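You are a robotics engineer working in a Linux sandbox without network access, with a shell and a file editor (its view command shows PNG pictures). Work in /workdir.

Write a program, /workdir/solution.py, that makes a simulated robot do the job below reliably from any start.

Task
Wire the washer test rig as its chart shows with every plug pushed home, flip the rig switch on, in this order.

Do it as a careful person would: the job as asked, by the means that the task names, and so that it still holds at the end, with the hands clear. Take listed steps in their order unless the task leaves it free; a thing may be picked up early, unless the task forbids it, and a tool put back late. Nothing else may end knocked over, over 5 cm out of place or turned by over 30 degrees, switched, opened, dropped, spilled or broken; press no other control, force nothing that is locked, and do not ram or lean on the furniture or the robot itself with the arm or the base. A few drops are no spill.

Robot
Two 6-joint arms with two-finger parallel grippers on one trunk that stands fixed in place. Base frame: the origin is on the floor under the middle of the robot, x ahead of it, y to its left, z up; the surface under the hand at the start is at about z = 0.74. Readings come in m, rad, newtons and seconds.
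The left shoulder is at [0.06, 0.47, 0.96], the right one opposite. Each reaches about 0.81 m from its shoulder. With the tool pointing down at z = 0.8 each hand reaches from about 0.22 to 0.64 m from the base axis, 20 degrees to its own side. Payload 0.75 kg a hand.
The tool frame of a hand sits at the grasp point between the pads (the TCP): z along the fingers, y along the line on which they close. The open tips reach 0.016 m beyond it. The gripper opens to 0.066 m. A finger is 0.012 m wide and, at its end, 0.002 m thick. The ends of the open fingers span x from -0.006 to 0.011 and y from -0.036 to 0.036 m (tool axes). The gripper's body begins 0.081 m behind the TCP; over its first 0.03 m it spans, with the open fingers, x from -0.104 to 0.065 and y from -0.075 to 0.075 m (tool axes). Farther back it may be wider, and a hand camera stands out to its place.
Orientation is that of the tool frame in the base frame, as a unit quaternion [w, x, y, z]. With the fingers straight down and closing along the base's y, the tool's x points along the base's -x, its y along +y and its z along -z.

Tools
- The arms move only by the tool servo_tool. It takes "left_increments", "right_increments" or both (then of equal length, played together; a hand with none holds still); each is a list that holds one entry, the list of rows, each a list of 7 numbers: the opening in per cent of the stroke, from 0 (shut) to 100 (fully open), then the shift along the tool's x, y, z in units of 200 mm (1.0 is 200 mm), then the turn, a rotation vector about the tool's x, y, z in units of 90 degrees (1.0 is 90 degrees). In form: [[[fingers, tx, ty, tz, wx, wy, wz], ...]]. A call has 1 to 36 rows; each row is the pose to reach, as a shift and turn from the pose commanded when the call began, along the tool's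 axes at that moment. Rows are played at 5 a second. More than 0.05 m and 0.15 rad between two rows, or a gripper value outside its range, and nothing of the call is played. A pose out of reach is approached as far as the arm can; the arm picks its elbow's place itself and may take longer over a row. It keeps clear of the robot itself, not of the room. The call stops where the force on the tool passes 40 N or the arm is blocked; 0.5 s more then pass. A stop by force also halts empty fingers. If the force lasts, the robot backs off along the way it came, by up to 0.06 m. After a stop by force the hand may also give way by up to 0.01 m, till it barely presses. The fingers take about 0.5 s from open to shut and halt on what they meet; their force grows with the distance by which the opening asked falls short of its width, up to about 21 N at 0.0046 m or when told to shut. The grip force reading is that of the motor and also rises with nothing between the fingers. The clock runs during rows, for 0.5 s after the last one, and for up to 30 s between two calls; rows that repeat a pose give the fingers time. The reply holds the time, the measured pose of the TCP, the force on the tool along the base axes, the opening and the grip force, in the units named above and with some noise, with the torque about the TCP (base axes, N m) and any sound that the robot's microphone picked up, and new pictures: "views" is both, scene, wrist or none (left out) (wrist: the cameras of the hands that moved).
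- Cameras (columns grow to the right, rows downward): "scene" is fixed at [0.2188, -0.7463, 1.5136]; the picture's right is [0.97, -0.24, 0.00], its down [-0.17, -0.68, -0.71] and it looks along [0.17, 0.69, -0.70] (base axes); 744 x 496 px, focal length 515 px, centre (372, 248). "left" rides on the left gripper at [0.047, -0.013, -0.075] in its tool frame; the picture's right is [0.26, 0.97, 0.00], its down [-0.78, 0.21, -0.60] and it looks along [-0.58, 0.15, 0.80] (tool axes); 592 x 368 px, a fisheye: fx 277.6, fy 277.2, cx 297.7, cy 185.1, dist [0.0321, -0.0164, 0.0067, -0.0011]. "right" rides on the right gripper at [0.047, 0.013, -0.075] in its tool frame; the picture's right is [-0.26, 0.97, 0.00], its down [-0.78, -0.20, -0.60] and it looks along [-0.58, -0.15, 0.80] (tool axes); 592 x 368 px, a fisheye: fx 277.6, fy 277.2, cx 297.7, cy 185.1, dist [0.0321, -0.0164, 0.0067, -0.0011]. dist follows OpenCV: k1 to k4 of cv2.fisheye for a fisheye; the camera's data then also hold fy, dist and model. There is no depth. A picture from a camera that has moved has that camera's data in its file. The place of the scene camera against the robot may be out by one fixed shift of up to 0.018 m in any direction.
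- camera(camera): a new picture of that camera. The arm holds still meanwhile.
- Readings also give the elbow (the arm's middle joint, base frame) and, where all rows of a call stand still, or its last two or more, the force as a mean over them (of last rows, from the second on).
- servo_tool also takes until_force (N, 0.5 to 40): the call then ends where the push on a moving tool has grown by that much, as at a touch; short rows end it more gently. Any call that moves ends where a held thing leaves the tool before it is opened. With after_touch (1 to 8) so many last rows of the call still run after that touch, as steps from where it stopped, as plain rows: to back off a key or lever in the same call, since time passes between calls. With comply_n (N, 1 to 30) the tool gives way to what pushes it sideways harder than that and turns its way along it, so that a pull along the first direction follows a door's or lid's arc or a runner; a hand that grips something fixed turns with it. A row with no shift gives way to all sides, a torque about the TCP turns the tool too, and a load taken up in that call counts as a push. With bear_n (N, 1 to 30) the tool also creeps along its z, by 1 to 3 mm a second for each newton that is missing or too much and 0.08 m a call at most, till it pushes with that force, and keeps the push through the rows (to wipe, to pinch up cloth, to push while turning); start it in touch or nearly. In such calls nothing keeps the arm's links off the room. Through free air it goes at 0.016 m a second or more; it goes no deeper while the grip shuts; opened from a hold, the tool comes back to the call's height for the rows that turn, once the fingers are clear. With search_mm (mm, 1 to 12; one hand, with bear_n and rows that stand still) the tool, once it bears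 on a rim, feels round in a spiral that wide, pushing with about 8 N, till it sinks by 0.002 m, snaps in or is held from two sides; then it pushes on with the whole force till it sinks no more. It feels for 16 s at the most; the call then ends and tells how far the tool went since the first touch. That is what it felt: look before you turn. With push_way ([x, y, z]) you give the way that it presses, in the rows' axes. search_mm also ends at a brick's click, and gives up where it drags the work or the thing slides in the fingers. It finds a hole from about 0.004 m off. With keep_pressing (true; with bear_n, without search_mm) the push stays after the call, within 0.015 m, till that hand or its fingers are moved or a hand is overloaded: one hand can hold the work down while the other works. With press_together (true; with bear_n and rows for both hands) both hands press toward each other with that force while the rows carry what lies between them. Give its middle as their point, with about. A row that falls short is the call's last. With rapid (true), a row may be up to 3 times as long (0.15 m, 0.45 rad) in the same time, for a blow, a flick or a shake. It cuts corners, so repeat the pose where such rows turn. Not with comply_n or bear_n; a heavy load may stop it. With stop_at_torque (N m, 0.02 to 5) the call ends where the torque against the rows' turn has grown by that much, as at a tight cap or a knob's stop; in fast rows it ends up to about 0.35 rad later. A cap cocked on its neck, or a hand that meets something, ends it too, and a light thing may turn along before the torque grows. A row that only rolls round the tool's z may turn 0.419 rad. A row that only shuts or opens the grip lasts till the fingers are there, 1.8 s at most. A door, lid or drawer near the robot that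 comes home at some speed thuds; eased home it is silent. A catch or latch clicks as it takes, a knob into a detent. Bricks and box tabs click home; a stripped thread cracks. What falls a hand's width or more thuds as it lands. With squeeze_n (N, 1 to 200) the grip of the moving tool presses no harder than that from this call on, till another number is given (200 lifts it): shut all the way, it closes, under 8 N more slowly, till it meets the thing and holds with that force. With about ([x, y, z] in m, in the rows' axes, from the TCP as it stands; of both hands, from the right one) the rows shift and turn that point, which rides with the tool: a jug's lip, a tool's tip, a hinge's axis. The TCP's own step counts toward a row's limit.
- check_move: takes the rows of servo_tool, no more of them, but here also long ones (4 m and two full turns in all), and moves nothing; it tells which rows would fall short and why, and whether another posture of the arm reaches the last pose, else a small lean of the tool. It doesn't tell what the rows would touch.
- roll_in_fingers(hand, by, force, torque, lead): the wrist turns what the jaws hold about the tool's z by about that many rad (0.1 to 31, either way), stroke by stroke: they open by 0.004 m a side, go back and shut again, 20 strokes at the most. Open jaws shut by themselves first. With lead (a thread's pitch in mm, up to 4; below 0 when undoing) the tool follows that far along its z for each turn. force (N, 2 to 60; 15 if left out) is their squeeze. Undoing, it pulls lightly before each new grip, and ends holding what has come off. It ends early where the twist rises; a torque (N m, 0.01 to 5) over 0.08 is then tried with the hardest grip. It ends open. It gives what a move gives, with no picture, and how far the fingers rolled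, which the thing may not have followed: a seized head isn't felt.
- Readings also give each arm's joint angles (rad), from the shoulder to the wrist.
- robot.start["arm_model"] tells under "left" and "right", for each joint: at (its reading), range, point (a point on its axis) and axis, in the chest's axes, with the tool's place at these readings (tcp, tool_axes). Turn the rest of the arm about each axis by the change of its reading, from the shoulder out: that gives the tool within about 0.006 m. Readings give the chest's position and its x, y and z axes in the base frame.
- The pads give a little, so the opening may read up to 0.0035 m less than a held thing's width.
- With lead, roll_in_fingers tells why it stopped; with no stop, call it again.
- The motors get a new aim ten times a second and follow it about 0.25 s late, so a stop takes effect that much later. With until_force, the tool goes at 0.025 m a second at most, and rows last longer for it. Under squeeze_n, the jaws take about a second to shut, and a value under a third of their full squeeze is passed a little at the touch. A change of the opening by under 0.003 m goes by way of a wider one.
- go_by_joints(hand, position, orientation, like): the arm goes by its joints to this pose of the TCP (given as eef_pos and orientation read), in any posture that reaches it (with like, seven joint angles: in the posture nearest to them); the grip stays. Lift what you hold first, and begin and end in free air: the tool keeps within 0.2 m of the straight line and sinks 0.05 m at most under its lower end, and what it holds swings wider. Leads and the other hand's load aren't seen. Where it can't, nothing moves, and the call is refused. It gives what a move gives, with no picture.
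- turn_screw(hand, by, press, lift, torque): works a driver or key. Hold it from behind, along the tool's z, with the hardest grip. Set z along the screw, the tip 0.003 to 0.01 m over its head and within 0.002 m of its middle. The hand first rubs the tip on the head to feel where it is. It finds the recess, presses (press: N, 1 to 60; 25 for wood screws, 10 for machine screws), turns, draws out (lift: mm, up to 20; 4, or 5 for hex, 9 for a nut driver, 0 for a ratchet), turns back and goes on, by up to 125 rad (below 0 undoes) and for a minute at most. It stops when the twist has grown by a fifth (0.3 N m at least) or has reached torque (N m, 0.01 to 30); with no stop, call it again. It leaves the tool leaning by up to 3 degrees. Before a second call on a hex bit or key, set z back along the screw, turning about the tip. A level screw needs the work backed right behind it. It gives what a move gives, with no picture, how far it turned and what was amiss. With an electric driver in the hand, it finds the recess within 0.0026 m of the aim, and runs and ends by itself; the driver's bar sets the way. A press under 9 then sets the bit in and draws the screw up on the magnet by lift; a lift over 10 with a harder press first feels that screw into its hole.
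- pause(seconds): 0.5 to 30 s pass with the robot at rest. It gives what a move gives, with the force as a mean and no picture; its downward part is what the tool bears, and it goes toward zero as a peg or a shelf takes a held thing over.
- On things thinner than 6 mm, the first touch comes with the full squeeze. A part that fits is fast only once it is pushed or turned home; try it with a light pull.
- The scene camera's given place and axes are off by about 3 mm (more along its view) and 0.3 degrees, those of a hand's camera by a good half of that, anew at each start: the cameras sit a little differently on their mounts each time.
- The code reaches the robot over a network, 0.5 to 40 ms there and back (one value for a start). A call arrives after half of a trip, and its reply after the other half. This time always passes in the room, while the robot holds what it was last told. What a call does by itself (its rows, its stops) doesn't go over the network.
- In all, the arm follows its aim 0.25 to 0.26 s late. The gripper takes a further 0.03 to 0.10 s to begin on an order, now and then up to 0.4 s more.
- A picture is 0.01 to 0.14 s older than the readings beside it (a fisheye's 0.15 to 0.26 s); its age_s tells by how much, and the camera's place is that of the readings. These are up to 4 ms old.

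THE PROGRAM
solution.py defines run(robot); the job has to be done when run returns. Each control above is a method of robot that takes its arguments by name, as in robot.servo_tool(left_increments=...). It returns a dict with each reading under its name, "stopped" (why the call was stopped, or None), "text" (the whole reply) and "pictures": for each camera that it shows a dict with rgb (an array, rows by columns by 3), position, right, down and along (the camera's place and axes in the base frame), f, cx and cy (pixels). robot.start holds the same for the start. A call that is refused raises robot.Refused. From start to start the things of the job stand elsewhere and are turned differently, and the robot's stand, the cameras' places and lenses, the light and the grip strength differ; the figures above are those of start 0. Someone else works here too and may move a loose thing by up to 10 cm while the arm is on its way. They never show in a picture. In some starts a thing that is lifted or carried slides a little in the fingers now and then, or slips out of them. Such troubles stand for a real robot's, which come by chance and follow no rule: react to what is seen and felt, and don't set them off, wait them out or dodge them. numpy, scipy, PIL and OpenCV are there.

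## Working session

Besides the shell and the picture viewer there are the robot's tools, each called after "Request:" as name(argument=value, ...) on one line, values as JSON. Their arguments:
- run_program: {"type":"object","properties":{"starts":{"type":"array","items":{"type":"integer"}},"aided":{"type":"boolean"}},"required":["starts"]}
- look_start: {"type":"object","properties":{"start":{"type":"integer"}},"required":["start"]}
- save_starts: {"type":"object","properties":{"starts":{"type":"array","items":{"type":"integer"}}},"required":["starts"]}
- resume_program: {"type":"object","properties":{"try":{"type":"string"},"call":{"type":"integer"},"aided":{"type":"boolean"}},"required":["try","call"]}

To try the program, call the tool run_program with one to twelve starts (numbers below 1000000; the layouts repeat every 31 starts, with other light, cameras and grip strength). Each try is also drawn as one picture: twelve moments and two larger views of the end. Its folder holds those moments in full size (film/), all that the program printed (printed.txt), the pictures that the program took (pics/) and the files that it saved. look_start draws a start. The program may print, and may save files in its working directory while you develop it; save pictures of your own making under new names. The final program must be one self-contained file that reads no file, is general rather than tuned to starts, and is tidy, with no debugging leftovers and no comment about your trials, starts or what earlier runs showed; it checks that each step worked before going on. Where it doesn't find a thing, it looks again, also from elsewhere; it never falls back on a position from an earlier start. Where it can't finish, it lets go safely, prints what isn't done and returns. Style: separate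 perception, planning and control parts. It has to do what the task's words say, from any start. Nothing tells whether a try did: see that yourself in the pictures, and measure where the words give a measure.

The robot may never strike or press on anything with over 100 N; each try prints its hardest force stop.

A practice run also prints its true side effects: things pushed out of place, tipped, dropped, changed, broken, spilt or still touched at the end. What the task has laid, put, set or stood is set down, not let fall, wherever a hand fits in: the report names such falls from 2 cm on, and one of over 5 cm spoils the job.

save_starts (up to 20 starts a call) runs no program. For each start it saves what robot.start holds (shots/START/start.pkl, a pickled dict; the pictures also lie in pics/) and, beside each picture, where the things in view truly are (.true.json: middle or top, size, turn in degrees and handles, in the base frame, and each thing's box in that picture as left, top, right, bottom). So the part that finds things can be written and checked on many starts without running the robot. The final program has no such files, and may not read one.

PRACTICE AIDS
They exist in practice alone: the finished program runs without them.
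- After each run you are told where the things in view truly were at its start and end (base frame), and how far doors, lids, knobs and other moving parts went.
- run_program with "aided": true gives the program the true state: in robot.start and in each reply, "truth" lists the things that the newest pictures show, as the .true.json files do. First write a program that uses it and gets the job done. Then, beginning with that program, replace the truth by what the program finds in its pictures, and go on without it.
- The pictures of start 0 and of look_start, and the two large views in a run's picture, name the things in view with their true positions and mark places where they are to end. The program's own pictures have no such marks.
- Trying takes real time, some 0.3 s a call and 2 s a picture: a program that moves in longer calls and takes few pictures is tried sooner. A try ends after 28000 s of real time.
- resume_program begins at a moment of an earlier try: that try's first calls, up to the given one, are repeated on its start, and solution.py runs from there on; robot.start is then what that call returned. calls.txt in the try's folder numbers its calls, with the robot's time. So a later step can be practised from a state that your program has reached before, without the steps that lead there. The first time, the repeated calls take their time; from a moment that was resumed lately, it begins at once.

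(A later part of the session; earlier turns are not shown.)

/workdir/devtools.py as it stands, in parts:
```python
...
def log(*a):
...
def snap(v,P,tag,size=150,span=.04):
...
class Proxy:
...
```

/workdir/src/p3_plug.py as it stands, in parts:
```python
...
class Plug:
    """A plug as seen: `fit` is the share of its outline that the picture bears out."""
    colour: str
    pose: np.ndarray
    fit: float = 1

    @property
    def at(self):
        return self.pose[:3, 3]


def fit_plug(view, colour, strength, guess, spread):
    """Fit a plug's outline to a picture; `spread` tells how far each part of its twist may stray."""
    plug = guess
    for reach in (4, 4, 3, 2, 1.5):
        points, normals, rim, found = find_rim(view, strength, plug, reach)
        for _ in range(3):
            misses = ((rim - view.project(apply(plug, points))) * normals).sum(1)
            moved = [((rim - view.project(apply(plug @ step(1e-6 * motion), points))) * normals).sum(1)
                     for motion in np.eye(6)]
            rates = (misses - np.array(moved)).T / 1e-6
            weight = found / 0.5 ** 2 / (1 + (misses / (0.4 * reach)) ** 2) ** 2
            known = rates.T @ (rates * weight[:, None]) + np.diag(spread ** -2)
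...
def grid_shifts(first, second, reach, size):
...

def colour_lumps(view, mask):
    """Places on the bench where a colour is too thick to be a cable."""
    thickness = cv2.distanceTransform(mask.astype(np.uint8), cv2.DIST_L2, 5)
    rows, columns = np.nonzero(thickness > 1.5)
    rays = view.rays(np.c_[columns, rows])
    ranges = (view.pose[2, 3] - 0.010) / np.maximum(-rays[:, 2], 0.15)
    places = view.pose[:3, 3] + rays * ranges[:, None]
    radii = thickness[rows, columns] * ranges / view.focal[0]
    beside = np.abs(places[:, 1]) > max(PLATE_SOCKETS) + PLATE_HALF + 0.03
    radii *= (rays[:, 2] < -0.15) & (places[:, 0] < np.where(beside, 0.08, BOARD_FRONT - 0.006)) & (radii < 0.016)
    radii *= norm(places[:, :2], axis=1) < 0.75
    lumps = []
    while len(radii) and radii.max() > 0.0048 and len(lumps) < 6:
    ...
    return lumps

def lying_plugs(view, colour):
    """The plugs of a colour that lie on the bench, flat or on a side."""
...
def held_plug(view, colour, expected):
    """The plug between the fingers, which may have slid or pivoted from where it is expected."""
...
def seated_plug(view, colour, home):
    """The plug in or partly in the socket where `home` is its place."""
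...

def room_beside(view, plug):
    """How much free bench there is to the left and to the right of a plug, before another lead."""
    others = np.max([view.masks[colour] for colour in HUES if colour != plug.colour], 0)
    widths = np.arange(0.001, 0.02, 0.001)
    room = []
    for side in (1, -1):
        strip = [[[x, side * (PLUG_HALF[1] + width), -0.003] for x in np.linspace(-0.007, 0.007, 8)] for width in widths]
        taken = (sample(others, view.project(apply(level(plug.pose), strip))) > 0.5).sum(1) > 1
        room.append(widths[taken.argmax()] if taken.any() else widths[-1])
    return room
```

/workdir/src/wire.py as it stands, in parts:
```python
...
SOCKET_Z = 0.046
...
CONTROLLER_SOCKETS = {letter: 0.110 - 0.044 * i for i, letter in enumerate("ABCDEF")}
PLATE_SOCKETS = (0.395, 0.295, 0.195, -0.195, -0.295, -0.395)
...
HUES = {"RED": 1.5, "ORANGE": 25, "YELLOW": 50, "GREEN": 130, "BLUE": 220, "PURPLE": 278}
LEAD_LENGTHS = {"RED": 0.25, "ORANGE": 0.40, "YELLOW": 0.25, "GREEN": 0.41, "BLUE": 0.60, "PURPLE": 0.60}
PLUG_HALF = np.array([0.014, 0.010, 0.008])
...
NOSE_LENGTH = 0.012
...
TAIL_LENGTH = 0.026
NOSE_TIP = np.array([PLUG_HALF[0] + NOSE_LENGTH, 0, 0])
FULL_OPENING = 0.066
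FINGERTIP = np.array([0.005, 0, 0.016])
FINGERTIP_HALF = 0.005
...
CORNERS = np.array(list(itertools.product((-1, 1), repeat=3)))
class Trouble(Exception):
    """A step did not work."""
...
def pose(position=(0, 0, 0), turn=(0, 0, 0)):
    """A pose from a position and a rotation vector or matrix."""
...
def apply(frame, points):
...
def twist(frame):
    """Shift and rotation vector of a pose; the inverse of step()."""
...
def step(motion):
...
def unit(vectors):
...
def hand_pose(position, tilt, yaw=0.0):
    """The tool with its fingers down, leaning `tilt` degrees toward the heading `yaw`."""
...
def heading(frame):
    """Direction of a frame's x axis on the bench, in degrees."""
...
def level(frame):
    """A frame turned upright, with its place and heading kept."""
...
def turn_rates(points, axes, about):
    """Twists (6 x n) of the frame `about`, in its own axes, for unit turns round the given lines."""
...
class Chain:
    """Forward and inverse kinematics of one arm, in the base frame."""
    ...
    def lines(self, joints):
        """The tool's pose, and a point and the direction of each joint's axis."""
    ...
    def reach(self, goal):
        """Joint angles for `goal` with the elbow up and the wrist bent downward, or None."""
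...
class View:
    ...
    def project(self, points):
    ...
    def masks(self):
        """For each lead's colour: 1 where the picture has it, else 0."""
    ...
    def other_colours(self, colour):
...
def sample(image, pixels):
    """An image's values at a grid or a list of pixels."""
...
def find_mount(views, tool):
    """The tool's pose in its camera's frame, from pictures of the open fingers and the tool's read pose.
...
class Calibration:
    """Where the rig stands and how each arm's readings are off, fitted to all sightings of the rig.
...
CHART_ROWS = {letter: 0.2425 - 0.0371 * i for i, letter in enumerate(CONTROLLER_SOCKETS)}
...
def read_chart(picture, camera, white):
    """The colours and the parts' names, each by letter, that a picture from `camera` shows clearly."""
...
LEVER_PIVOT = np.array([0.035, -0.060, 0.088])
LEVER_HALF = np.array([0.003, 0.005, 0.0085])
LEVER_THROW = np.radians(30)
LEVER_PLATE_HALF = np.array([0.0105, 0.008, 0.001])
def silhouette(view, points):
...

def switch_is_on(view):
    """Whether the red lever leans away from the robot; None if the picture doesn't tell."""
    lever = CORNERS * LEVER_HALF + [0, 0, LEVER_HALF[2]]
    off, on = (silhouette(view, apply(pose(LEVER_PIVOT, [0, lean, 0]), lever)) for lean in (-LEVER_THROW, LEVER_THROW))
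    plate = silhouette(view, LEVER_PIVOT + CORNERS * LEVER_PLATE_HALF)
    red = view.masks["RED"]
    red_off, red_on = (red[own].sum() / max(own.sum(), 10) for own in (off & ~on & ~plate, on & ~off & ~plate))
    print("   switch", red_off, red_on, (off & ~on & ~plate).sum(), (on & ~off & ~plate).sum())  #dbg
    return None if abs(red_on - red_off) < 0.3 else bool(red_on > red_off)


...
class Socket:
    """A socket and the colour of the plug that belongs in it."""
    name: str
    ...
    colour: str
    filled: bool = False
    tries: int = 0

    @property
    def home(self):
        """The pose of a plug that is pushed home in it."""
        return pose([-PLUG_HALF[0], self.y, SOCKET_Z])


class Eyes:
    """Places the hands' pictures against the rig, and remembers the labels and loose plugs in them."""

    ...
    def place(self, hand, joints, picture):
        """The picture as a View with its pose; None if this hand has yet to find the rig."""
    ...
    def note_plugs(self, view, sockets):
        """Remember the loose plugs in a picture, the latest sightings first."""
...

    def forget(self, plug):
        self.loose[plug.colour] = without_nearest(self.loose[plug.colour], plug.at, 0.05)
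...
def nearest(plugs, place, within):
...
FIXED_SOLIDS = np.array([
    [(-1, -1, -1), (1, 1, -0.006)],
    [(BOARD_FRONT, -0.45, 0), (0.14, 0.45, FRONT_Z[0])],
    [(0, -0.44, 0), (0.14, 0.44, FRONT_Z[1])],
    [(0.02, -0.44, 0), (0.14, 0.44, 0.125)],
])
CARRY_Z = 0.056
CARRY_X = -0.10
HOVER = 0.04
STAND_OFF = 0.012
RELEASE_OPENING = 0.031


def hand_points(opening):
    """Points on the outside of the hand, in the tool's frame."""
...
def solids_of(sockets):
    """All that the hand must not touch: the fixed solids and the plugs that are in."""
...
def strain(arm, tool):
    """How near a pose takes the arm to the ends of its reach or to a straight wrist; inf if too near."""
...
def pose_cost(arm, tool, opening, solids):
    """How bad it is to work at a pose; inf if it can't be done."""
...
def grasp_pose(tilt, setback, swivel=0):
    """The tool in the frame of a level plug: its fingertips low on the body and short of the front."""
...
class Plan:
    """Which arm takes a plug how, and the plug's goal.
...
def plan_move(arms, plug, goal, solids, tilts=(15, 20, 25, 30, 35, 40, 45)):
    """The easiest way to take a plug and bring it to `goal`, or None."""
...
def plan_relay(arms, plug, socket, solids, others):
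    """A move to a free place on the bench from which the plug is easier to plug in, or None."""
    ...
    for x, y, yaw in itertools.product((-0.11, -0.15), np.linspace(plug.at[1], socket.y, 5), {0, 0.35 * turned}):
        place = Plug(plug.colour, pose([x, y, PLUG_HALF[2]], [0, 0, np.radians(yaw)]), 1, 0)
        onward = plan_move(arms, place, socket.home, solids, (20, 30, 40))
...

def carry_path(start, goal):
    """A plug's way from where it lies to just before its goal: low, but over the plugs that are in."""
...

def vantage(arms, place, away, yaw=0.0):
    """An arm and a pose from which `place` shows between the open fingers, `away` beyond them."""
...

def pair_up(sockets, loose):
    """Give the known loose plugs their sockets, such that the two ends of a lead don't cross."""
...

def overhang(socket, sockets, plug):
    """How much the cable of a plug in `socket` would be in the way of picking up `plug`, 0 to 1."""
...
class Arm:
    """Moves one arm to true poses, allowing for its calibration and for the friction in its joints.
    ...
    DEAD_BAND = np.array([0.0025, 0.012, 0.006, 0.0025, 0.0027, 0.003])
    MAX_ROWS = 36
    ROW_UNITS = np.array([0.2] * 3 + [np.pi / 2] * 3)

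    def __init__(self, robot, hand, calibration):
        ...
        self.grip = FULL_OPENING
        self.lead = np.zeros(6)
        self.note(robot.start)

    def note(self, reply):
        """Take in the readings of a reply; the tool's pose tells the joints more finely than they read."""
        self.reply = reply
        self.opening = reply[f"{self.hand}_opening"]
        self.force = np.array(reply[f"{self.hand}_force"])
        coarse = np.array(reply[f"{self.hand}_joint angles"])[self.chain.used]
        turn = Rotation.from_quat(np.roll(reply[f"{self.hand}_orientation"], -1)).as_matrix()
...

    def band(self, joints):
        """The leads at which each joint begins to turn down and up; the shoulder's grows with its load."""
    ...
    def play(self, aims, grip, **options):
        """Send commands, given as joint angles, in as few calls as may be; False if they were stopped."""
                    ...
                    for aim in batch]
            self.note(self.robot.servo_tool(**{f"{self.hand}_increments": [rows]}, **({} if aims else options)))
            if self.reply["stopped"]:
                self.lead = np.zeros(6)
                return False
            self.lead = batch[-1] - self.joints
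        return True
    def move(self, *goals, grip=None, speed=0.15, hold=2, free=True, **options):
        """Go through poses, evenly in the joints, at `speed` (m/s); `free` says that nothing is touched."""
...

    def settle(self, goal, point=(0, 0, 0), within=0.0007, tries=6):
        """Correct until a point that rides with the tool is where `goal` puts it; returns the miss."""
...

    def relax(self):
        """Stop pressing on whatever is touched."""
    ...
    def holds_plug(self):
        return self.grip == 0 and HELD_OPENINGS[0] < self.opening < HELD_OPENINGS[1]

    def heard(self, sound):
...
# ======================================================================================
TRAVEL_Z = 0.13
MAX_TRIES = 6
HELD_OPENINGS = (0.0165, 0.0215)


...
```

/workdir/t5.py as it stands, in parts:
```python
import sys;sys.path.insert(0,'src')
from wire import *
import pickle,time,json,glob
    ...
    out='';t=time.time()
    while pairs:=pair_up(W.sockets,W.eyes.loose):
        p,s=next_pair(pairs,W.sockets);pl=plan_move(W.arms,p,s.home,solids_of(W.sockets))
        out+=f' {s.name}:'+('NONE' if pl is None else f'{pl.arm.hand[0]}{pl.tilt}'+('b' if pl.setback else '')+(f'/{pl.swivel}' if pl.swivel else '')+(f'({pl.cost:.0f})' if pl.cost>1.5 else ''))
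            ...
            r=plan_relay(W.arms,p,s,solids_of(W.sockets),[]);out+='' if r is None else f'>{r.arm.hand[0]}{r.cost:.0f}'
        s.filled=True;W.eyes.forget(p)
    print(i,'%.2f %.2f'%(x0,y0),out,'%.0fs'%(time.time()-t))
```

```bash
cd /workdir; python3 - <<'E'
def sub(f,a,b):
    s=open(f).read();assert a in s,(f,a);open(f,'w').write(s.replace(a,b,1))
def cut(f,a,b,new):
    s=open(f).read();i=s.index(a);j=s.index(b,i) if b else len(s);open(f,'w').write(s[:i]+new+s[j:])
f='src/p3_plug.py'
sub(f,'''def colour_lumps(view, mask):
    """Places on the bench where a colour is too thick to be a cable."""
    thickness''','''def colour_lumps(view, colour):
    """Places on the bench where a colour, with any lead that lies across it, is too thick to be a cable."""
    bridged = cv2.morphologyEx(view.masks[colour], cv2.MORPH_CLOSE, np.ones((15, 15)))
    mask = np.maximum(view.masks[colour], bridged * view.other_colours(colour))
    thickness''')
sub(f,'colour_lumps(view, mask):\n        fits','colour_lumps(view, colour):\n        fits')
cut(f,'def room_beside',None,'''def room_beside(view, plug):
    """How much free bench there is to the left and to the right of a plug, before another lead."""
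    widths = np.arange(0.001, 0.02, 0.001)
    room = []
    for side in (1, -1):
        strip = [[[x, side * (PLUG_HALF[1] + width), -0.003] for x in np.linspace(-0.007, 0.007, 8)]
                 for width in widths]
        taken = sample(view.other_colours(plug.colour), view.project(apply(level(plug.pose), strip))) > 0.5
        room.append(min(widths[taken.sum(1) > 1], default=widths[-1]))
    return room


def leads_over(views, plug, heights):
    """The points round a lying plug, at some heights over its middle, that all pictures give to another lead."""
    grid = np.meshgrid(np.arange(-0.05, 0.04, 0.002), np.arange(-0.036, 0.037, 0.002), heights)
    points = apply(level(plug.pose), np.stack(grid, -1))
    pixels = [view.project(points) for view in views]
    taken = [np.all([sample(view.masks[colour], at) > 0.3 for view, at in zip(views, pixels)], 0)
             for colour in HUES if colour != plug.colour]
    return points[np.any(taken, 0)]

''')
f='src/p4_chart.py'
cut(f,'def switch_is_on','# ====','''def switch_is_on(view):
    """Whether the red lever shows where it leans when it is on."""
    lever = CORNERS * LEVER_HALF + [0, 0, LEVER_HALF[2]]
    off, on = (silhouette(view, apply(pose(LEVER_PIVOT, [0, lean, 0]), lever)) for lean in (-LEVER_THROW, LEVER_THROW))
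    telling = on & ~off & ~silhouette(view, LEVER_PIVOT + CORNERS * LEVER_PLATE_HALF)
    log("   switch", view.masks["RED"][telling].mean(), telling.sum())  #dbg
    return view.masks["RED"][telling].sum() > 0.6 * max(telling.sum(), 50)


''')
sub(f,'''    """A socket and the colour of the plug that belongs in it."""''','''    """A socket, the colour of the plug that belongs in it, and how far the work on it has got."""''')
sub(f,'''    filled: bool = False
''','''    filled: bool = False
    latched: bool = False
''')
sub(f,'''        return pose([-PLUG_HALF[0], self.y, SOCKET_Z])
''','''        return pose([-PLUG_HALF[0], self.y, SOCKET_Z])

    def has_home(self, plug):
        return plug.fit > 0.6 and plug.at[0] > -PLUG_HALF[0] - 0.0022
''')
f='src/p5_plan.py'
sub(f,'''HOVER = 0.04
''','''HOVER = 0.045
''')
sub(f,'''RELEASE_OPENING = 0.031
''','''RELEASE_OPENING = 0.031
HOVER_OPENING = 0.042
''')
sub(f,'[0, 0, np.radians(yaw)]), 1, 0)','[0, 0, np.radians(yaw)]))')
sub(f,'''def carry_path(''','''def clearing_stroke(taken, plug, plan):
    """How the shut fingers sweep other leads, which take up the points `taken`, out of the way of a grasp.

    Returns the tool's poses where they come down, where they stop and over the grasp, all just above
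    the plug's top; None if nothing is in the way.
    """
    tool = plan.tool_at(plug)
    along = tool[:3, 2]
    rise = plug.at[2] + PLUG_HALF[2] + 0.0015 - apply(tool, FINGERTIP + [FINGERTIP_HALF, 0, 0])[2]
    skim = tool @ pose([0, 0, rise / along[2]])
    frame = pose(apply(skim, FINGERTIP), [0, 0, np.radians(heading(tool) + 180)])
    spots = apply(inv(frame), taken - np.outer((taken[:, 2] - frame[2, 3]) / along[2], along))[:, :2]
    caught = spots[(np.abs(spots) < [0.013, RELEASE_OPENING / 2 + 0.003]).all(1)]
    if len(caught) < 5:
        return None
    onward = unit(apply(inv(frame), plan.goal[:3, 3])[:2])

    def shifted(shift):
        return pose(frame[:3, :2] @ shift) @ skim

    def push_from(entry):
        return unit(caught[np.argsort(norm(caught - entry, axis=1))[:max(len(caught) // 4, 5)]].mean(0) - entry)

    def cost(entry):
        hit = (np.abs(spots - entry) < [0.0085, 0.005]).all(1).sum()
        return 0.01 * hit + norm(entry) + 0.005 * push_from(entry) @ (onward + [1, 0])

    for entry in sorted(grid_shifts(*np.eye(2), 0.024, 0.003), key=cost)[:20]:
        stroke = shifted(entry), shifted(0.01 * push_from(entry)), skim
        if all(pose_cost(plan.arm, way, 0, FIXED_SOLIDS) < np.inf for way in stroke):
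            return stroke
    return None


def tipping_stroke(plug, plan):
    """The tool's poses between which the shut fingers push over a plug that lies on its side."""
    return [level(plug.pose) @ pose([0, y, PLUG_HALF[1]]) @ grasp_pose(plan.tilt, 0) for y in (0.018, -0.008)]


def carry_path(''')
cut(f,'def overhang',None,'''def lead_path(plugs, length):
    """Roughly how a lead lies, given its plugs' poses: back from each, bulging a little, and across."""
    tails = np.array([apply(plug, [-PLUG_HALF[0] - TAIL_LENGTH, 0, 0])[:2] for plug in plugs])
    span = abs(tails[0, 1] - tails[1, 1])
    back = tails[:, 0].mean() - (length + 0.043 - span) / 2
    legs = []
    for x, y in tails:
        depth, out = max(x - back, 0.03), np.sign(y - tails[:, 1].mean())
        legs.append([(x + TAIL_LENGTH, y), (x, y), (x - 0.55 * depth, y + 0.11 * out * depth), (x - 0.85 * depth, y),
                     (x - depth, y - out * min(0.05, span / 2))])
    bends = legs[0] + legs[1][::-1]
    return np.concatenate([np.linspace(a, b, 20) for a, b in zip(bends, bends[1:])])


def next_pair(pairs, sockets, side):
    """The plug and socket to do next, in the order that least often lays a lead over a plug or drags one.

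    `side` is that of the arm at work, which is kept where that costs nothing.
    """
    plugs = {socket.name: plug for plug, socket in pairs}
    by_name = {socket.name: socket for socket in sockets}
    ends = {colour: frozenset(socket.name for socket in sockets if socket.colour == colour) for colour in HUES}

    @lru_cache(None)
    def hindrance(name, colour, loose):
        """What a lead with these ends still loose adds to the cost of filling the socket `name`."""
        if len(loose) == 2:
            stretch = norm(plugs[min(loose - {name})].at - by_name[name].home[:3, 3]) - LEAD_LENGTHS[colour]
            return (name in loose) * 6 * max(stretch + 0.04, 0)
        order = sorted(ends[colour], key=lambda end: end == name)
        path = lead_path([plugs[end].pose if end in loose else by_name[end].home for end in order], LEAD_LENGTHS[colour])
        gap = norm(path[:60 if name in loose else None] - plugs[name].at[:2], axis=1).min()
        return np.clip((0.034 - gap) / 0.022, 0, 1) ** 2

    def cost(name, loose, last_side):
        own_side = 1 if by_name[name].y + plugs[name].at[1] > 0.08 else -1
        own = sum(hindrance(name, colour, loose & ends[colour]) for colour in HUES)
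        return own + 0.03 * (own_side != last_side) + least_cost(loose - {name}, own_side)

    @lru_cache(None)
    def least_cost(loose, last_side):
        return min((cost(name, loose, last_side) for name in loose), default=0)

    log("order cost", float(least_cost(frozenset(plugs), side)))  #dbg
    return min(pairs, key=lambda pair: cost(pair[1].name, frozenset(plugs), side) + 0.4 * pair[1].tries)

''')
f='src/p6_arm.py'
sub(f,'''    MAX_ROWS = 36
''','''    STIFFNESS = 220
    MAX_ROWS = 36
''')
sub(f,'''        self.lead = np.zeros(6)
        self.note(robot.start)
''','''        self.lead = np.zeros(6)
        self.mount = None
        self.trim = np.eye(4)
        self.note(robot.start)
''')
sub(f,'''        self.force = np.array(reply[f"{self.hand}_force"])
''','''        self.force = np.array(reply[f"{self.hand}_force"])  #dbg
''')
cut(f,'''    @property
    def tool''','    def band','''    @property
    def tool(self):
        return self.calibration.tool(self.hand, self.joints) @ self.trim

    def trim_to(self, view):
        """Take up what the calibration misses hereabouts, from the pose of a picture just taken."""
        if self.mount is not None:
            self.trim = inv(self.calibration.tool(self.hand, self.joints)) @ view.pose @ self.mount

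    def joints_for(self, goal):
        """The joint readings at which the tool is truly at `goal`, or None if it can't get there."""
        offsets = self.calibration.offsets(self.hand)
        joints = self.chain.reach(self.calibration.rig @ goal @ inv(self.trim))
        return None if joints is None or self.chain.room(joints - offsets).min() < 0 else joints - offsets

''')
sub(f,'''            self.note(self.robot.servo_tool(**{f"{self.hand}_increments": [rows]}, **({} if aims else options)))
''','''            try:
                self.note(self.robot.servo_tool(**{f"{self.hand}_increments": [rows]}, **({} if aims else options)))
            except self.robot.Refused as refusal:
                raise Trouble(f"a move was refused ({refusal})") from refusal
''')
cut(f,'    def settle','    def relax','''    def miss(self, goal, point):
        """How far a point that rides with the tool is from where `goal` puts it."""
        return apply(self.tool, point) - apply(goal, point)

    def approach(self, start, goal, point, within, tries, **options):
        """Bring a point to within a box round its goal; each new try comes from `start`, so friction acts alike."""
        self.move(goal, hold=1, **options)
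        log("   near", self.miss(goal, point) * 1000)  #dbg
        for _ in range(tries):
            if (np.abs(self.miss(goal, point)) < within).all():
                break
            self.move(start, goal, hold=1, speed=0.05)
            log("   near", self.miss(goal, point) * 1000)  #dbg

    def set_grip(self, grip, rows=3, **options):
        return self.play([self.joints + self.lead] * rows, grip, **options)

    def shove(self, distance, force):
        """Advance the command into the rig by a distance, and by as much again as adds a force that way."""
        tool, points, axes = self.chain.lines(self.joints)
        rates = turn_rates(points, axes, tool)
        way = np.r_[self.tool[0, :3], 0, 0, 0]
        aim = self.joints + self.lead
        further = aim + np.linalg.lstsq(rates, distance * way, rcond=1e-3)[0] + force * way @ rates / self.STIFFNESS
        return self.play([(aim + further) / 2, further, further], self.grip)

''')
sub(f,'''        return self.grip == 0 and HELD_OPENINGS[0] < self.opening < HELD_OPENINGS[1]''','''        return self.grip == 0 and -0.0035 < self.opening - 2 * PLUG_HALF[1] < 0.0015''')
E
cat > src/p7_job.py <<'E'
# ======================================================================================
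# Control: getting about and looking
# ======================================================================================
TRAVEL_Z = 0.13


class Hands:
    """Both arms, of which one at a time is over the bench, and what their cameras have seen."""

    def __init__(self, robot):
        self.calibration = Calibration({hand: Chain(robot.start, hand) for hand in ("left", "right")})
        self.arms = [Arm(robot, hand, self.calibration) for hand in self.calibration.chains]
        self.eyes = Eyes(self.calibration)
        self.unparked = list(self.arms)
        self.sockets = []

    def from_base(self, tool):
        return inv(self.calibration.rig) @ tool

    def park(self, arm):
        arm.move(*way_up(arm), self.from_base(hand_pose([0.30, 0.45 * arm.side, 1.02], 5)), speed=0.2, hold=0)
        self.unparked = [other for other in self.unparked if other is not arm]

    def travel(self, arm, goal, grip=FULL_OPENING):
        """Bring a hand to a pose over the bench, with the other one out of the way, and look."""
        for other in self.unparked:
            if other is not arm:
                self.park(other)
        self.unparked = [arm]
        way = way_up(arm) if norm(arm.tool[:2, 3] - goal[:2, 3]) > 0.06 else []
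        if not arm.move(*way, goal, grip=grip, speed=0.2, views="wrist"):
            arm.move(*way_up(arm), goal, speed=0.1, views="wrist")
        return self.look(arm)

    def look(self, arm):
        if arm.hand not in arm.reply["pictures"]:
            arm.set_grip(arm.grip, 1, views="wrist")
        view = self.eyes.place(arm.hand, arm.joints, arm.reply["pictures"][arm.hand])
        if view:
            arm.trim_to(view)
            if not arm.holds_plug():
                self.eyes.note_plugs(view, self.sockets)
        return view

    def look_at(self, place, away, arm=None, tilt=12, yaw=0):
        """Look at a place between the open fingers, if it may be with this arm, tilt and heading."""
        return self.travel(*vantage(self.arms, arm or self.unparked[-1], place, away, tilt, yaw))

    def look_from(self, arm, place, tilts, yaw=0):
        """Look from a place at the first of some tilts that is in reach; None if there is none."""
        tools = [tool for tilt in tilts if strain(arm, tool := hand_pose(place, tilt, yaw)) < np.inf]
        return self.travel(arm, tools[0]) if tools else None

    def find_rig(self, arm):
        for x, y, z, tilt in ((0.36, 0.2, 0.96, 35), (0.34, 0.08, 0.98, 30), (0.34, 0.3, 0.94, 40), (0.3, 0.15, 1, 25)):
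            if self.travel(arm, self.from_base(hand_pose([x, y * arm.side, z], tilt)), grip=0):
                return
        raise Trouble(f"the {arm.hand} hand's camera didn't find the rig")

    def survey(self):
        """Find the rig with each hand, read its plates and the chart, and see where the plugs lie."""
        colours, names = {}, {}

        def chart_is_read():
            return len(set(colours.values())) == len(set(names.values())) == len(CHART_ROWS)

        def read_from(arm, y, z):
            if not chart_is_read() and (view := self.look_from(arm, [-0.14, y, z], (30, 38), -8 * arm.side)):
                found = read_chart(arm.reply["pictures"][arm.hand], self.calibration.rig @ view.pose, view.white)
                colours.update(found[0])
                names.update(found[1])
                log("chart", len(colours), len(names))  #dbg

        for arm in self.arms:
            self.find_rig(arm)
            views = [self.look_from(arm, [-0.15, 0.03 * arm.side, 0.14], (40, 30))]
            read_from(arm, 0.02, 0.25)
            views += [self.look_from(arm, [-0.17, y * arm.side, 0.17], (0, 10, 20, 30)) for y in (0.08, 0.25, 0.42)]
            arm.mount = find_mount([view for view in views if view], arm.chain.tool(arm.joints))
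        for arm, y, z in itertools.product(self.arms, (0.08, -0.04, 0.14), (0.24, 0.30)):
            read_from(arm, y, z)
        for away, y in itertools.product((0.08, 0.05, 0.12), PLATE_SOCKETS):
            if y not in self.eyes.plates.values():
                self.look_at([0, y, SOCKET_Z + 0.02], away, tilt=36)
        if not chart_is_read() or len(self.eyes.plates) < len(PLATE_SOCKETS):
            raise Trouble("the chart or the plates could not be read")
        for letter, y in CONTROLLER_SOCKETS.items():
            self.sockets += [Socket(letter, y, colours[letter]),
                             Socket(names[letter], self.eyes.plates[names[letter]], colours[letter])]

    def search(self):
        """Look over the bench from one place after another until every loose plug is known."""
        for x, z, spots in ((-0.17, 0.17, (0.08, 0.25, 0.42)), (-0.11, 0.14, (0.0, 0.16, 0.33, 0.5)),
                            (-0.25, 0.16, (0.04, 0.2, 0.36, 0.52))):
            for arm, y in itertools.product(self.arms, spots):
                sides = {np.sign(sum(socket.y for socket in self.sockets if socket.colour == colour))
                         for colour in self.eyes.missing(self.sockets)}
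                if arm.side in sides or sides and y < 0.2:
                    self.look_from(arm, [x, y * arm.side, z], (0, 10, 20, 30))

    def find_again(self, view, plug, within):
        """A loose plug as this picture shows it."""
        found = nearest(lying_plugs(view, plug.colour), plug.at, within)
        if found is None:
            self.eyes.forget(plug)
            snap(view, plug.pose, "lost")  #dbg
            raise Trouble(f"the {plug.colour} plug isn't where it was")
        log("  seen", found.at * 1000, heading(found.pose), "fit", found.fit, "up", found.pose[2, 2], "marks", view.n)  #dbg
        snap(view, found.pose, "seen")  #dbg
        return found


# ======================================================================================
# Control: the job
# ======================================================================================
MAX_TRIES = 7


class Wirer(Hands):
    """Does the job step by step, and checks each step."""

    # ---------------------------------------------------------------- taking a plug
    def plan(self, plug, socket):
        solids = solids_of(self.sockets)
        plan = plan_move(self.arms, plug, socket.home, solids)
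        if plan is None or plan.cost > 7:
            others = [other for plugs in self.eyes.loose.values() for other in plugs if norm(other.at - plug.at) > 0.01]
            plan = plan_relay(self.arms, plug, socket, solids, others) or plan
        if plan is None:
            raise Trouble(f"no hand can take the {plug.colour} plug")
        log("  plan", plan.arm.hand, plan.cost, plan.tilt, plan.setback, plan.swivel, plan.goal[:3, 3] * 1000)  #dbg
        return plan

    def stroke(self, arm, entry, end):
        """Come down with the fingers shut, and sweep sideways."""
        arm.move(entry @ pose([0, 0, -0.03]), grip=0, speed=0.08)
        arm.move(entry @ pose([0, 0, -0.008]), speed=0.08, hold=1)
        arm.move(entry, end, speed=0.04, hold=1, free=False)
        log("  stroke", (apply(entry, FINGERTIP)) * 1000, apply(end, FINGERTIP) * 1000, arm.miss(end, FINGERTIP) * 1000, arm.force)  #dbg

    def uncover(self, plug, plan, views):
        """Sweep other leads off a plug; returns the plug and the latest picture of it."""
        taken, view = leads_over(views, plug, np.arange(0.004, 0.04, 0.002)), views[-1]
        for _ in range(3):
            if (stroke := clearing_stroke(taken, plug, plan)) is None:
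                break
            self.stroke(plan.arm, *stroke[:2])
            plan.arm.move(stroke[2], grip=HOVER_OPENING, speed=0.04, free=False, views="wrist")
            view = self.look(plan.arm)
            plug = self.find_again(view, plug, 0.03)
            taken = leads_over([view], plug, [0.0105, 0.0125])
        return plug, view

    def close_on(self, arm, plug, tool, opening):
        """Lower the open fingers round a plug, to the pose `tool`, and shut them."""
        above = tool @ pose([0, 0, -0.016])
        is_low = norm(arm.miss(above, FINGERTIP)) < 0.012
        arm.approach(above @ pose([0, 0, -0.008]), above, FINGERTIP, 0.002, 0 if is_low else 2, grip=opening, speed=0.08)
        arm.move(tool, speed=0.05, hold=1, free=False)
        log("  down", arm.miss(tool, FINGERTIP) * 1000, arm.force)  #dbg
        if norm(arm.miss(tool, FINGERTIP)) < 0.006:
            arm.set_grip(0)
        log("  shut", arm.opening * 1000)  #dbg
        if not arm.holds_plug():
            arm.set_grip(opening)
            arm.move(tool @ pose([0, 0, -HOVER]), speed=0.08)
            raise Trouble(f"the fingers didn't get hold of the {plug.colour} plug")

    def pick(self, plug, plan, overview):
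        """Take a plug off the bench as planned; returns the tool's pose in the plug's frame."""
        arm = plan.arm
        view = self.travel(arm, plan.tool_at(plug) @ pose([0, 0, -HOVER]), grip=HOVER_OPENING)
        plug = self.find_again(view, plug, 0.025)
        if abs(plug.pose[2, 2]) < 0.5:
            self.stroke(arm, *tipping_stroke(plug, plan))
            raise Trouble(f"the {plug.colour} plug lay on its side")
        plug, view = self.uncover(plug, plan, [overview, view])
        tool, opening = fitted_grasp(plug, plan, room_beside(view, plug))
        log("  room", np.array(room_beside(view, plug)) * 1000)  #dbg
        if pose_cost(arm, tool, opening, solids_of(self.sockets)) == np.inf:
            raise Trouble(f"the {plug.colour} plug lies otherwise than it seemed")
        self.close_on(arm, plug, tool, opening)
        self.eyes.forget(plug)
        return squared_grasp(plug, plan.swivel, arm.tool)

    # ---------------------------------------------------------------- with a plug in the hand
    def carry(self, arm, poses, **options):
        arrived = arm.move(*poses, speed=0.1, **options)
        if not arm.holds_plug():
            raise Trouble("the plug slipped out of the fingers")
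        if not arrived:
            raise Trouble("the hand was held back")

    def measure_grasp(self, arm, colour, grasp):
        """The tool's pose in the frame of the held plug, as the camera shows it."""
        view = self.look(arm)
        plug = held_plug(view, colour, arm.tool @ inv(grasp))
        log("  held", plug.fit, twist(grasp @ inv(arm.tool) @ plug.pose) * 1000, "marks", view.n)  #dbg
        snap(view, plug.pose, "held")  #dbg
        return inv(plug.pose) @ arm.tool if plug.fit > 0.5 else grasp

    def let_go(self, arm):
        """Open the fingers, draw the hand back along them, and look."""
        arm.relax()
        for _ in range(3):
            if arm.opening < RELEASE_OPENING - 0.005:
                arm.set_grip(RELEASE_OPENING, 2)
        arm.move(arm.tool @ pose([0, 0, -HOVER]), speed=0.08, views="wrist")
        return self.look(arm)

    def lay_down(self, arm, tool, grasp):
        """Set the held plug on the bench, with the tool turned as at `tool` and at its place."""
        tool = on_bench(tool, grasp)
        way = [pose([min(CARRY_X - arm.tool[0, 3], 0), 0, 0]) @ arm.tool, pose([0, 0, CARRY_Z - PLUG_HALF[2]]) @ tool]
        arm.move(*[at for at in way if strain(arm, at) < np.inf], pose([0, 0, 0.008]) @ tool, speed=0.1, hold=1)
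        arm.move(tool, speed=0.04, free=False)
        self.let_go(arm)

    def enter(self, arm, aim, grasp):
        """Feed the nose in as if the socket were where `aim` puts the plug; True if it went in."""
        def tool_at(depth):
            return pose([depth - NOSE_LENGTH, 0, 0]) @ aim @ grasp

        nose = apply(inv(grasp), NOSE_TIP)
        arm.approach(tool_at(-0.011), tool_at(-0.004), nose, [0.003, 0.0008, 0.001], 3, speed=0.04)
        arm.move(tool_at(0.009), speed=0.02, hold=1, free=False)
        log("   feed", (apply(arm.tool, nose) - [0, *aim[1:3, 3]]) * 1000, arm.force)  #dbg
        if apply(arm.tool, nose)[0] < 0.004:
            arm.shove(0.002, 0)
            log("   feed", (apply(arm.tool, nose) - [0, *aim[1:3, 3]]) * 1000, arm.force)  #dbg
        return apply(arm.tool, nose)[0] > 0.004 and arm.holds_plug()

    def push_home(self, arm, socket, grasp):
        """Push a plug whose nose is in its socket until it snaps; False if it proves not to be in."""
        nose = apply(inv(grasp), NOSE_TIP)
        for distance, force in [(0.003, 4)] + [(0.0012, 2)] * 10:
            moved = arm.shove(distance, force)
            depth, *aside = apply(arm.tool, nose) - [0, socket.y, SOCKET_Z]
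            log("   push", np.r_[depth, aside] * 1000, arm.force, moved, arm.heard("snap"))  #dbg
            socket.latched = arm.heard("snap")
            if socket.latched or not moved or depth > NOSE_LENGTH + 0.003 or not arm.holds_plug():
                break
            if depth < 0.0055 and norm(aside) > 0.003:
                return False
        return socket.latched or depth > 0.0055 or not moved

    def insert(self, arm, socket, grasp):
        """Bring the held plug to its socket and push it in; it is still held afterward."""
        before = pose([-NOSE_LENGTH - STAND_OFF, 0, 0]) @ socket.home
        path = [way @ grasp for way in carry_path(arm.tool @ inv(grasp), socket.home)]
        path = [pose([0, 0, 0.015]) @ arm.tool] + [way for way in path if strain(arm, way) < np.inf]
        for y, z in ((0, 0), (0, 0), (0, -0.002), (0, 0.002), (0.0015, 0), (-0.0015, 0)):
            self.carry(arm, [*path, pose([-0.008, 0, 0]) @ before @ grasp, before @ grasp], views="wrist")
            grasp, path = self.measure_grasp(arm, socket.colour, grasp), []
            if pose_cost(arm, socket.home @ grasp, 2 * PLUG_HALF[1], solids_of(self.sockets)) == np.inf:
                break
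            if self.enter(arm, pose([0, y, z]) @ socket.home, grasp) and self.push_home(arm, socket, grasp):
                return
        raise Trouble(f"the {socket.colour} plug didn't go into {socket.name}")

    # ---------------------------------------------------------------- plugs that are in
    def push_again(self, plug, socket):
        """Take hold of a plug that stands out of its socket and push it; returns a picture of it."""
        plan = plan_move(self.arms, plug, socket.home, solids_of(other for other in self.sockets if other is not socket))
        if plan is None:
            raise Trouble(f"no hand can take the plug in {socket.name}")
        grasp = grasp_pose(plan.tilt, plan.setback)
        view = self.travel(plan.arm, level(plug.pose) @ grasp @ pose([0, 0, -HOVER]), grip=RELEASE_OPENING)
        plug = seated_plug(view, socket.colour, socket.home)
        if socket.has_home(plug) or plug.fit < 0.5:
            return view
        self.close_on(plan.arm, plug, level(plug.pose) @ grasp, RELEASE_OPENING)
        self.push_home(plan.arm, socket, inv(level(plug.pose)) @ plan.arm.tool)
        return self.let_go(plan.arm)

    def secure(self, socket, view):
        """See that a plug is home: look from elsewhere if it doesn't show well, and push again if it stands out."""
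        fits = []
        for tilt, yaw in ((24, 0), (36, 15), (12, -15), (24, 0), (None, None)):
            plug = seated_plug(view, socket.colour, socket.home)
            log("  seated", socket.name, plug.fit, twist(inv(socket.home) @ plug.pose) * 1000)  #dbg
            snap(view, plug.pose, "in " + socket.name)  #dbg
            fits.append(plug.fit)
            if socket.has_home(plug):
                socket.latched = True
                return
            if max(fits[-2:]) < 0.25 and len(fits) > 1:
                socket.filled = socket.latched = False
                raise Trouble(f"there is no plug in {socket.name}")
            if plug.fit > 0.6:
                socket.latched = False
                view = self.push_again(plug, socket) if tilt else view
            elif tilt:
                view = self.look_at(socket.home[:3, 3], 0.05, tilt=tilt, yaw=yaw)

    def inspect(self):
        """Look at every plug that was put in; True if none needed anything."""
        side, sound = self.unparked[-1].side, True
        unseen = sorted((socket for socket in self.sockets if socket.filled), key=lambda socket: -side * socket.y)
        while unseen:
            first = unseen[0]
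            near = [socket for socket in unseen if abs(socket.y - first.y) < 0.11]
            view = self.look_at([-PLUG_HALF[0], np.mean([socket.y for socket in near]), SOCKET_Z], 0.09, tilt=24)
            for socket in near:
                plug = seated_plug(view, socket.colour, socket.home)
                log("  inspect", socket.name, plug.fit, twist(inv(socket.home) @ plug.pose) * 1000)  #dbg
                snap(view, plug.pose, "ok " + socket.name)  #dbg
                if socket.has_home(plug):
                    socket.latched = True
                    unseen.remove(socket)
            if first in unseen:
                unseen.remove(first)
                self.attempt(self.secure, first, self.look_at(first.home[:3, 3], 0.05, tilt=24))

    # ---------------------------------------------------------------- the wiring
    def attempt(self, action, *arguments):
        try:
            action(*arguments)
        except Trouble as trouble:
            print(f"Setback: {trouble}.")
            log("TROUBLE", trouble)  #dbg

    def wire(self, plug, socket):
        """One try at bringing a plug into its socket, or at least to a better place on the bench."""
        log("wire", plug.colour, socket.name, plug.at * 1000, heading(plug.pose))  #dbg
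        likely = plan_move(self.arms, plug, socket.home, FIXED_SOLIDS, (20, 35))
        overview = self.look_at(plug.at, 0.11, likely and likely.arm)
        plug = self.find_again(overview, plug, 0.12)
        plan = self.plan(plug, socket)
        grasp = self.pick(plug, plan, overview)
        arm, picked_at = plan.arm, plan.arm.tool
        try:
            if plan.goal[2, 3] < SOCKET_Z:
                self.carry(arm, [pose([0, 0, CARRY_Z - PLUG_HALF[2]]) @ picked_at])
                return self.lay_down(arm, plan.goal @ grasp, grasp)
            self.insert(arm, socket, grasp)
        except Trouble:
            if arm.holds_plug():
                self.lay_down(arm, picked_at, grasp)
            raise
        socket.filled = True
        self.secure(socket, self.let_go(arm))

    def wire_all(self):
        """Fill the empty sockets, as far as their plugs can be found and the tries last."""
        while empty := [socket for socket in self.sockets if not socket.filled and socket.tries < MAX_TRIES]:
            self.search()
            pairs = [pair for pair in pair_up(self.sockets, self.eyes.loose) if pair[1] in empty]
            if not pairs:
                return
            plug, socket = next_pair(pairs, self.sockets, self.unparked[-1].side)
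            socket.tries += 1
            self.attempt(self.wire, plug, socket)

    # ---------------------------------------------------------------- the switch
    def flip_switch(self):
        """Push the lever over with the shut fingertips, a little farther at each try; True once it is on."""
        arm, tool = switch_pose(self.arms)
        watch = pose([-0.03, 0, 0.045]) @ tool
        for end in (-0.002, 0, 0.002):
            if switch_is_on(self.travel(arm, watch)):
                return True
            arm.move(pose([-0.034, 0, 0.004]) @ tool, grip=0, speed=0.08)
            arm.approach(pose([-0.032, 0, 0]) @ tool, pose([-0.022, 0, 0]) @ tool, FINGERTIP, 0.0015, 2, speed=0.05)
            for x in np.linspace(-0.010, end, 3):
                moved = arm.move(pose([x, 0, 0]) @ tool, speed=0.03, hold=1, free=False)
                log("   flip", apply(arm.tool, FINGERTIP) * 1000, arm.force)  #dbg
                if arm.heard("click") or not moved:
                    break
            arm.move(pose([-0.02, 0, 0.003]) @ tool, watch, speed=0.08)
        return switch_is_on(self.travel(arm, watch))

    def is_wired(self):
        return bool(self.sockets) and all(socket.latched for socket in self.sockets)


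def run(robot):
    robot = Proxy(robot)  #dbg
    wirer = Wirer(robot)
    switched_on = False
    try:
        wirer.survey()
        for _ in range(4):
            wirer.wire_all()
            wirer.inspect()
            if wirer.is_wired():
                switched_on = wirer.flip_switch()
                break
    except Trouble as trouble:
        print(f"Stopped: {trouble}.")
    for arm in wirer.unparked:
        wirer.attempt(wirer.park, arm)
    if switched_on:
        print("Done: every plug is home and the rig is switched on.")
    else:
        unwired = [socket.name for socket in wirer.sockets if not socket.latched] if wirer.sockets else ["all"]
        print(f"Not done: the rig is not switched on; sockets left to wire: {', '.join(unwired) or 'none'}.")
E
python3 - <<'E'
def sub(f,a,b):
    s=open(f).read();assert a in s,(f,a);open(f,'w').write(s.replace(a,b,1))
def cut(f,a,b,new):
    s=open(f).read();i=s.index(a);j=s.index(b,i) if b else len(s);open(f,'w').write(s[:i]+new+s[j:])
sub('/workdir/src/p7_job.py','''        """Look at every plug that was put in; True if none needed anything."""
        side, sound = self.unparked[-1].side, True
''','''        """Look once more at every plug that was put in, since later work may have pulled on its lead."""
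        side = self.unparked[-1].side
''')
sub('/workdir/src/p7_job.py','''TRAVEL_Z = 0.13


class Hands''','class Hands')
f='/workdir/src/p5_plan.py'
sub(f,'CARRY_Z = 0.056\n','TRAVEL_Z = 0.13\nCARRY_Z = 0.056\n')
cut(f,'def vantage','def pair_up','''def on_bench(tool, grasp):
    """A pose of the tool lowered until the plug in it, or a fingertip, all but touches the bench."""
    body = np.r_[CORNERS * (PLUG_HALF - 0.001), [NOSE_TIP - [0, 0, 0.004]]]
    lowest = min(apply(tool @ inv(grasp), body)[:, 2].min(), apply(tool, hand_points(0))[:, 2].min())
    return pose([min(-0.05 - tool[0, 3], 0), 0, 0.002 - lowest]) @ tool


def way_up(arm):
    """The poses that take the hand straight out of its work to the travelling height."""
    tool = arm.tool
    rise = TRAVEL_Z - tool[2, 3]
    ways = [pose([0, 0, rise]) @ tool, tool @ pose([0, 0, -rise]), tool @ pose([0, 0, -rise / 2])]
    return [way for way in ways if rise > 0.02 and strain(arm, way) < np.inf][:1]


def vantage(arms, liked_arm, place, away, liked_tilt, yaw):
    """An arm and a pose from which `place` shows between the open fingers, `away` beyond them."""
    options = []
    for arm, tilt in itertools.product(arms, (0, 12, 24, 36, 48)):
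        tool = hand_pose(place, tilt, yaw) @ pose([0.25 * away - 0.005, 0, -away])
        cost = pose_cost(arm, tool, FULL_OPENING, FIXED_SOLIDS) + abs(tilt - liked_tilt) / 25
        options.append((cost + 1.5 * (arm is not liked_arm), arm, tool))
    cost, arm, tool = min(options, key=lambda option: option[0])
    if cost == np.inf:
        raise Trouble("no hand can look there")
    return arm, tool


def switch_pose(arms):
    """The arm for the switch, and its pose with the shut fingertips where the lever stands upright."""
    options = []
    for arm, tilt in itertools.product(arms, (20, 25, 30, 35, 40, 45)):
        tips = LEVER_PIVOT + [0, 0, 0.007 + FINGERTIP_HALF * np.sin(np.radians(tilt))]
        tool = hand_pose(tips, tilt) @ pose(-FINGERTIP)
        options.append((strain(arm, tool) + abs(tilt - 25) / 20, arm, tool))
    return min(options, key=lambda option: option[0])[1:]


''')
sub(f,'''def clearing_stroke(''','''def fitted_grasp(plug, plan, room):
    """The tool's pose and opening for a grasp with so much room on each side; it stays above a lead that is close."""
    left, right = np.clip((np.array(room) - 0.002) / 2, 0.004, 0.006)
    opening = 2 * PLUG_HALF[1] + left + right + 0.01 * abs(np.sin(np.radians(plan.swivel)))
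    return pose([0, 0, 0.003 * (min(room) < 0.008)]) @ plan.tool_at(plug) @ pose([0, (left - right) / 2, 0]), opening


def squared_grasp(plug, swivel, tool):
    """The tool's pose in the frame of a plug that the fingers have just centred and turned into line."""
    grasp = inv(level(plug.pose) @ pose(turn=[0, 0, np.radians(swivel)])) @ tool
    return hand_pose([grasp[0, 3], 0, grasp[2, 3]], np.degrees(np.arctan2(-grasp[2, 0], -grasp[0, 0])))


def clearing_stroke(''')
sub('/workdir/src/p4_chart.py','''    def forget(self, plug):''','''    def missing(self, sockets):
        """The colours of which fewer loose plugs are known than there are empty sockets."""
        return [colour for colour, plugs in self.loose.items()
                if len(plugs) < sum(socket.colour == colour and not socket.filled for socket in sockets)]

    def forget(self, plug):''')
E
sh build.sh; sed -i 's/W.sockets,W.eyes.loose):/W.sockets,W.eyes.loose):/; s/p,s=next_pair(pairs,W.sockets);/p,s=next_pair(pairs,W.sockets,sd);/; s/0,0,np.radians(t\[.yaw.\]+90)\]),1,0)/0,0,np.radians(t["yaw"]+90)]))/; s/out=..;t=time.time()/out="";t=time.time();sd=-1;wire.log=lambda *a:C.append(a[1]);C=[]/; s/s.filled=True;W.eyes.forget(p)/s.filled=True;W.eyes.forget(p);sd=pl.arm.side if pl else sd/; s/^from wire import \*/from wire import *;import wire/; s/(x0,y0),out/(x0,y0),"%.2f"%C[0],out/' t5.py; python3 t5.py; python3 - <<'E'
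import sys;sys.path.insert(0,'/workdir/src')
from wire import *
p=Plug('RED',pose([-.1,.1,.008],[0,0,.3]));pl=Plan(0,None,25,0,12,None)
print(np.round(squared_grasp(p,12,pl.tool_at(p))-grasp_pose(25,0),4))
E
```

```text
(array([ 0.5, -0. ,  0.7]), np.float64(-0.021713423305518197), np.int64(14))
0 0.54 -0.01 1.51  E:r25 y:r20/-12 o:r15b F:r25 r:l25 g:l25/12 D:r45b/12(5) A:l25 B:l25 b:l15b 1s
1 0.54 -0.00 1.22  E:r25 y:r15b o:r15b/-12(2) F:r25 r:l15b B:l25 g:l15b D:l45b(5) A:l25 b:l15b 1s
2 0.53 0.04 1.29  E:r30 y:r20 o:r15b F:r25 r:l15b g:l15b D:l35 A:l25 B:l25 b:l15b(3) 1s
3 0.49 -0.06 0.72  r:l25 g:l15b/12(2) y:r25/-12 E:r25 o:r15b(3) F:r25 D:r25 A:l25 B:l25 b:l15b/12(3) 1s
4 0.54 0.04 1.69  r:l15b B:l15b g:l15b/12(4) E:r35 y:r20 o:r25/-12 F:r25 D:l35 A:l25 b:l15b 1s
5 0.49 0.05 5.08  r:l25/12(3) g:l15b/12(2) A:l25 B:l25 b:l15b/-24(5) y:r25 E:r25 D:l25 F:r25 o:r15b(2) 1s
6 0.54 0.05 3.29  E:r35 o:r25/-12 y:r25 F:r25 D:l30 r:l20 B:l25 g:l15b(3) A:l25 b:l20/24(5) 1s
7 0.48 -0.05 1.17  r:l20/12 g:l25/12 E:r25 y:r15b/-12(2) o:r15b/-12(4) F:r25 D:r25 A:l25 B:l25 b:l15b/12(2) 1s
8 0.49 -0.05 1.98  r:l20/12 g:l25/12 y:r25 E:r25 o:r15b(2) F:r25 D:r25 B:l25 A:l25 b:l15b(2) 1s
9 0.54 -0.09 1.59  r:l25 g:l25 o:r15b(3) E:r25 y:r15b F:r20 D:r25 B:r40b/12(3) A:l45b/-12(4) b:l20 1s
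10 0.53 -0.10 4.08  o:r15b F:r25 y:r25/-12(2) E:r20 D:r25 A:l35/-12(2) B:l45b(6) r:l20 g:l25 b:l25/12 1s
11 0.49 -0.04 2.73  r:l25 B:l25 g:l25/12 y:r25/-12(2) E:r25 F:r25 o:r15b(2) D:r25 A:l30/-12 b:l20/12(2) 1s
12 0.55 0.10 0.86  r:l15b(2) B:l25/12 g:l15b E:l30 y:r25 o:r20 F:r40b(2) D:l25 A:l25 b:l15b/-12(4) 1s
13 0.54 0.04 1.64  y:r25 B:l25 g:l25/24(3) E:r30 o:r15b(2) F:r25 D:l35 r:l15b A:l25 b:l20/24(6) 1s
14 0.48 -0.06 1.56  E:r25 y:r25/-12 o:r20/-12(3) F:r25 r:l25 g:l15b(3) A:l25 B:l30/-12 D:r25/12 b:l15b/12(3) 1s
15 0.54 -0.05 2.82  F:r15b E:r25 y:r15b o:r15b(2) D:r25 r:l20 A:l25 B:l35/12(2) g:l25/12 b:l25/12(2) 1s
16 0.54 0.04 2.01  r:l25/12 g:l15b/12(2) A:l25 b:l15b(2) y:r25 E:r35 o:r15b F:r25 D:l35 B:l25 1s
17 0.53 -0.01 1.19  r:l20 g:l25/12 y:r15b(2) E:r25 o:r15b F:r25 D:r35/12(2) B:l25 A:l25 b:l15b/12(3) 1s
18 0.50 -0.14 3.03  y:r20/-12 o:r15b(2) F:r25 E:r25 r:l25 B:r35/12(2) g:l25/12 A:r25 D:r25 b:l25/12(2) 1s
19 0.54 -0.06 0.78  E:r25 y:r25 o:r15b(3) F:r25 B:l40b/-12(3) r:l25 g:l15b/12(2) D:r25/12 A:l25/-12 b:l25 1s
20 0.54 0.05 1.37  E:r35 y:r15b F:r25 o:r25/-12 g:l15b D:l35/12 r:l20 B:l25 A:l25 b:l15b/12(3) 1s
21 0.54 -0.01 1.41  r:l25/12 g:l15b E:r25 y:r25/-12 o:r15b/-12(2) F:r25 D:r45b/24(5) A:l25 B:l25 b:l20/12(3) 1s
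22 0.55 -0.03 2.04  r:l20 B:l35 g:l25/12 A:l25 b:l25/12(2) E:r25 y:r20/-12 F:r25 o:r15b D:r25 1s
23 0.55 0.10 4.50  r:l15b g:l15b(2) y:r25 o:r20 F:r40b(2) E:l35 D:l25 A:l25 B:l15b b:l15b 1s
24 0.50 -0.04 2.33  E:r25 y:r15b(3) F:r25/-12 o:r20/-12(3) D:r25 A:l25 B:l20 r:l15b g:l25 b:l15b(2) 1s
25 0.48 -0.05 1.37  r:l25 g:l25/12 E:r25 y:r15b(2) o:r20/-24(5) F:r20 D:r25 B:l25 A:l25 b:l15b/12(2) 1s
26 0.54 0.10 2.23  y:r25 E:l30 g:l15b/-12(4) B:l15b(2) F:r35(2) o:r20 D:l25 A:l25 r:l25/-12 b:l15b(2) 1s
27 0.49 -0.05 1.64  E:r25 y:r25/-12(2) o:r20/-24(5) F:r25 A:l25 r:l15b g:l25/12(2) D:r25 B:l25 b:l20/12(3) 1s
28 0.49 0.01 1.94  r:l25/12 B:l25 g:l20/12(3) A:l25 b:l15b/12(4) E:r25 y:r20/-12(2) o:r25/-24(3) F:r25 D:r25 1s
29 0.49 -0.05 2.38  E:r20 o:r15b y:r25/-12(2) D:r30 F:r25 r:l20 A:l25 B:l25 g:l25 b:l15b/12(3) 1s
30 0.49 -0.05 1.63  y:r25/-12 E:r25 o:r15b/-12(3) F:r25 D:r25 r:l15b A:l25 B:l25 g:l25/12 b:l15b(2) 1s
[[ 0.  0.  0. -0.]
 [ 0.  0.  0.  0.]
 [-0.  0.  0. -0.]
 [ 0.  0.  0.  0.]]
```

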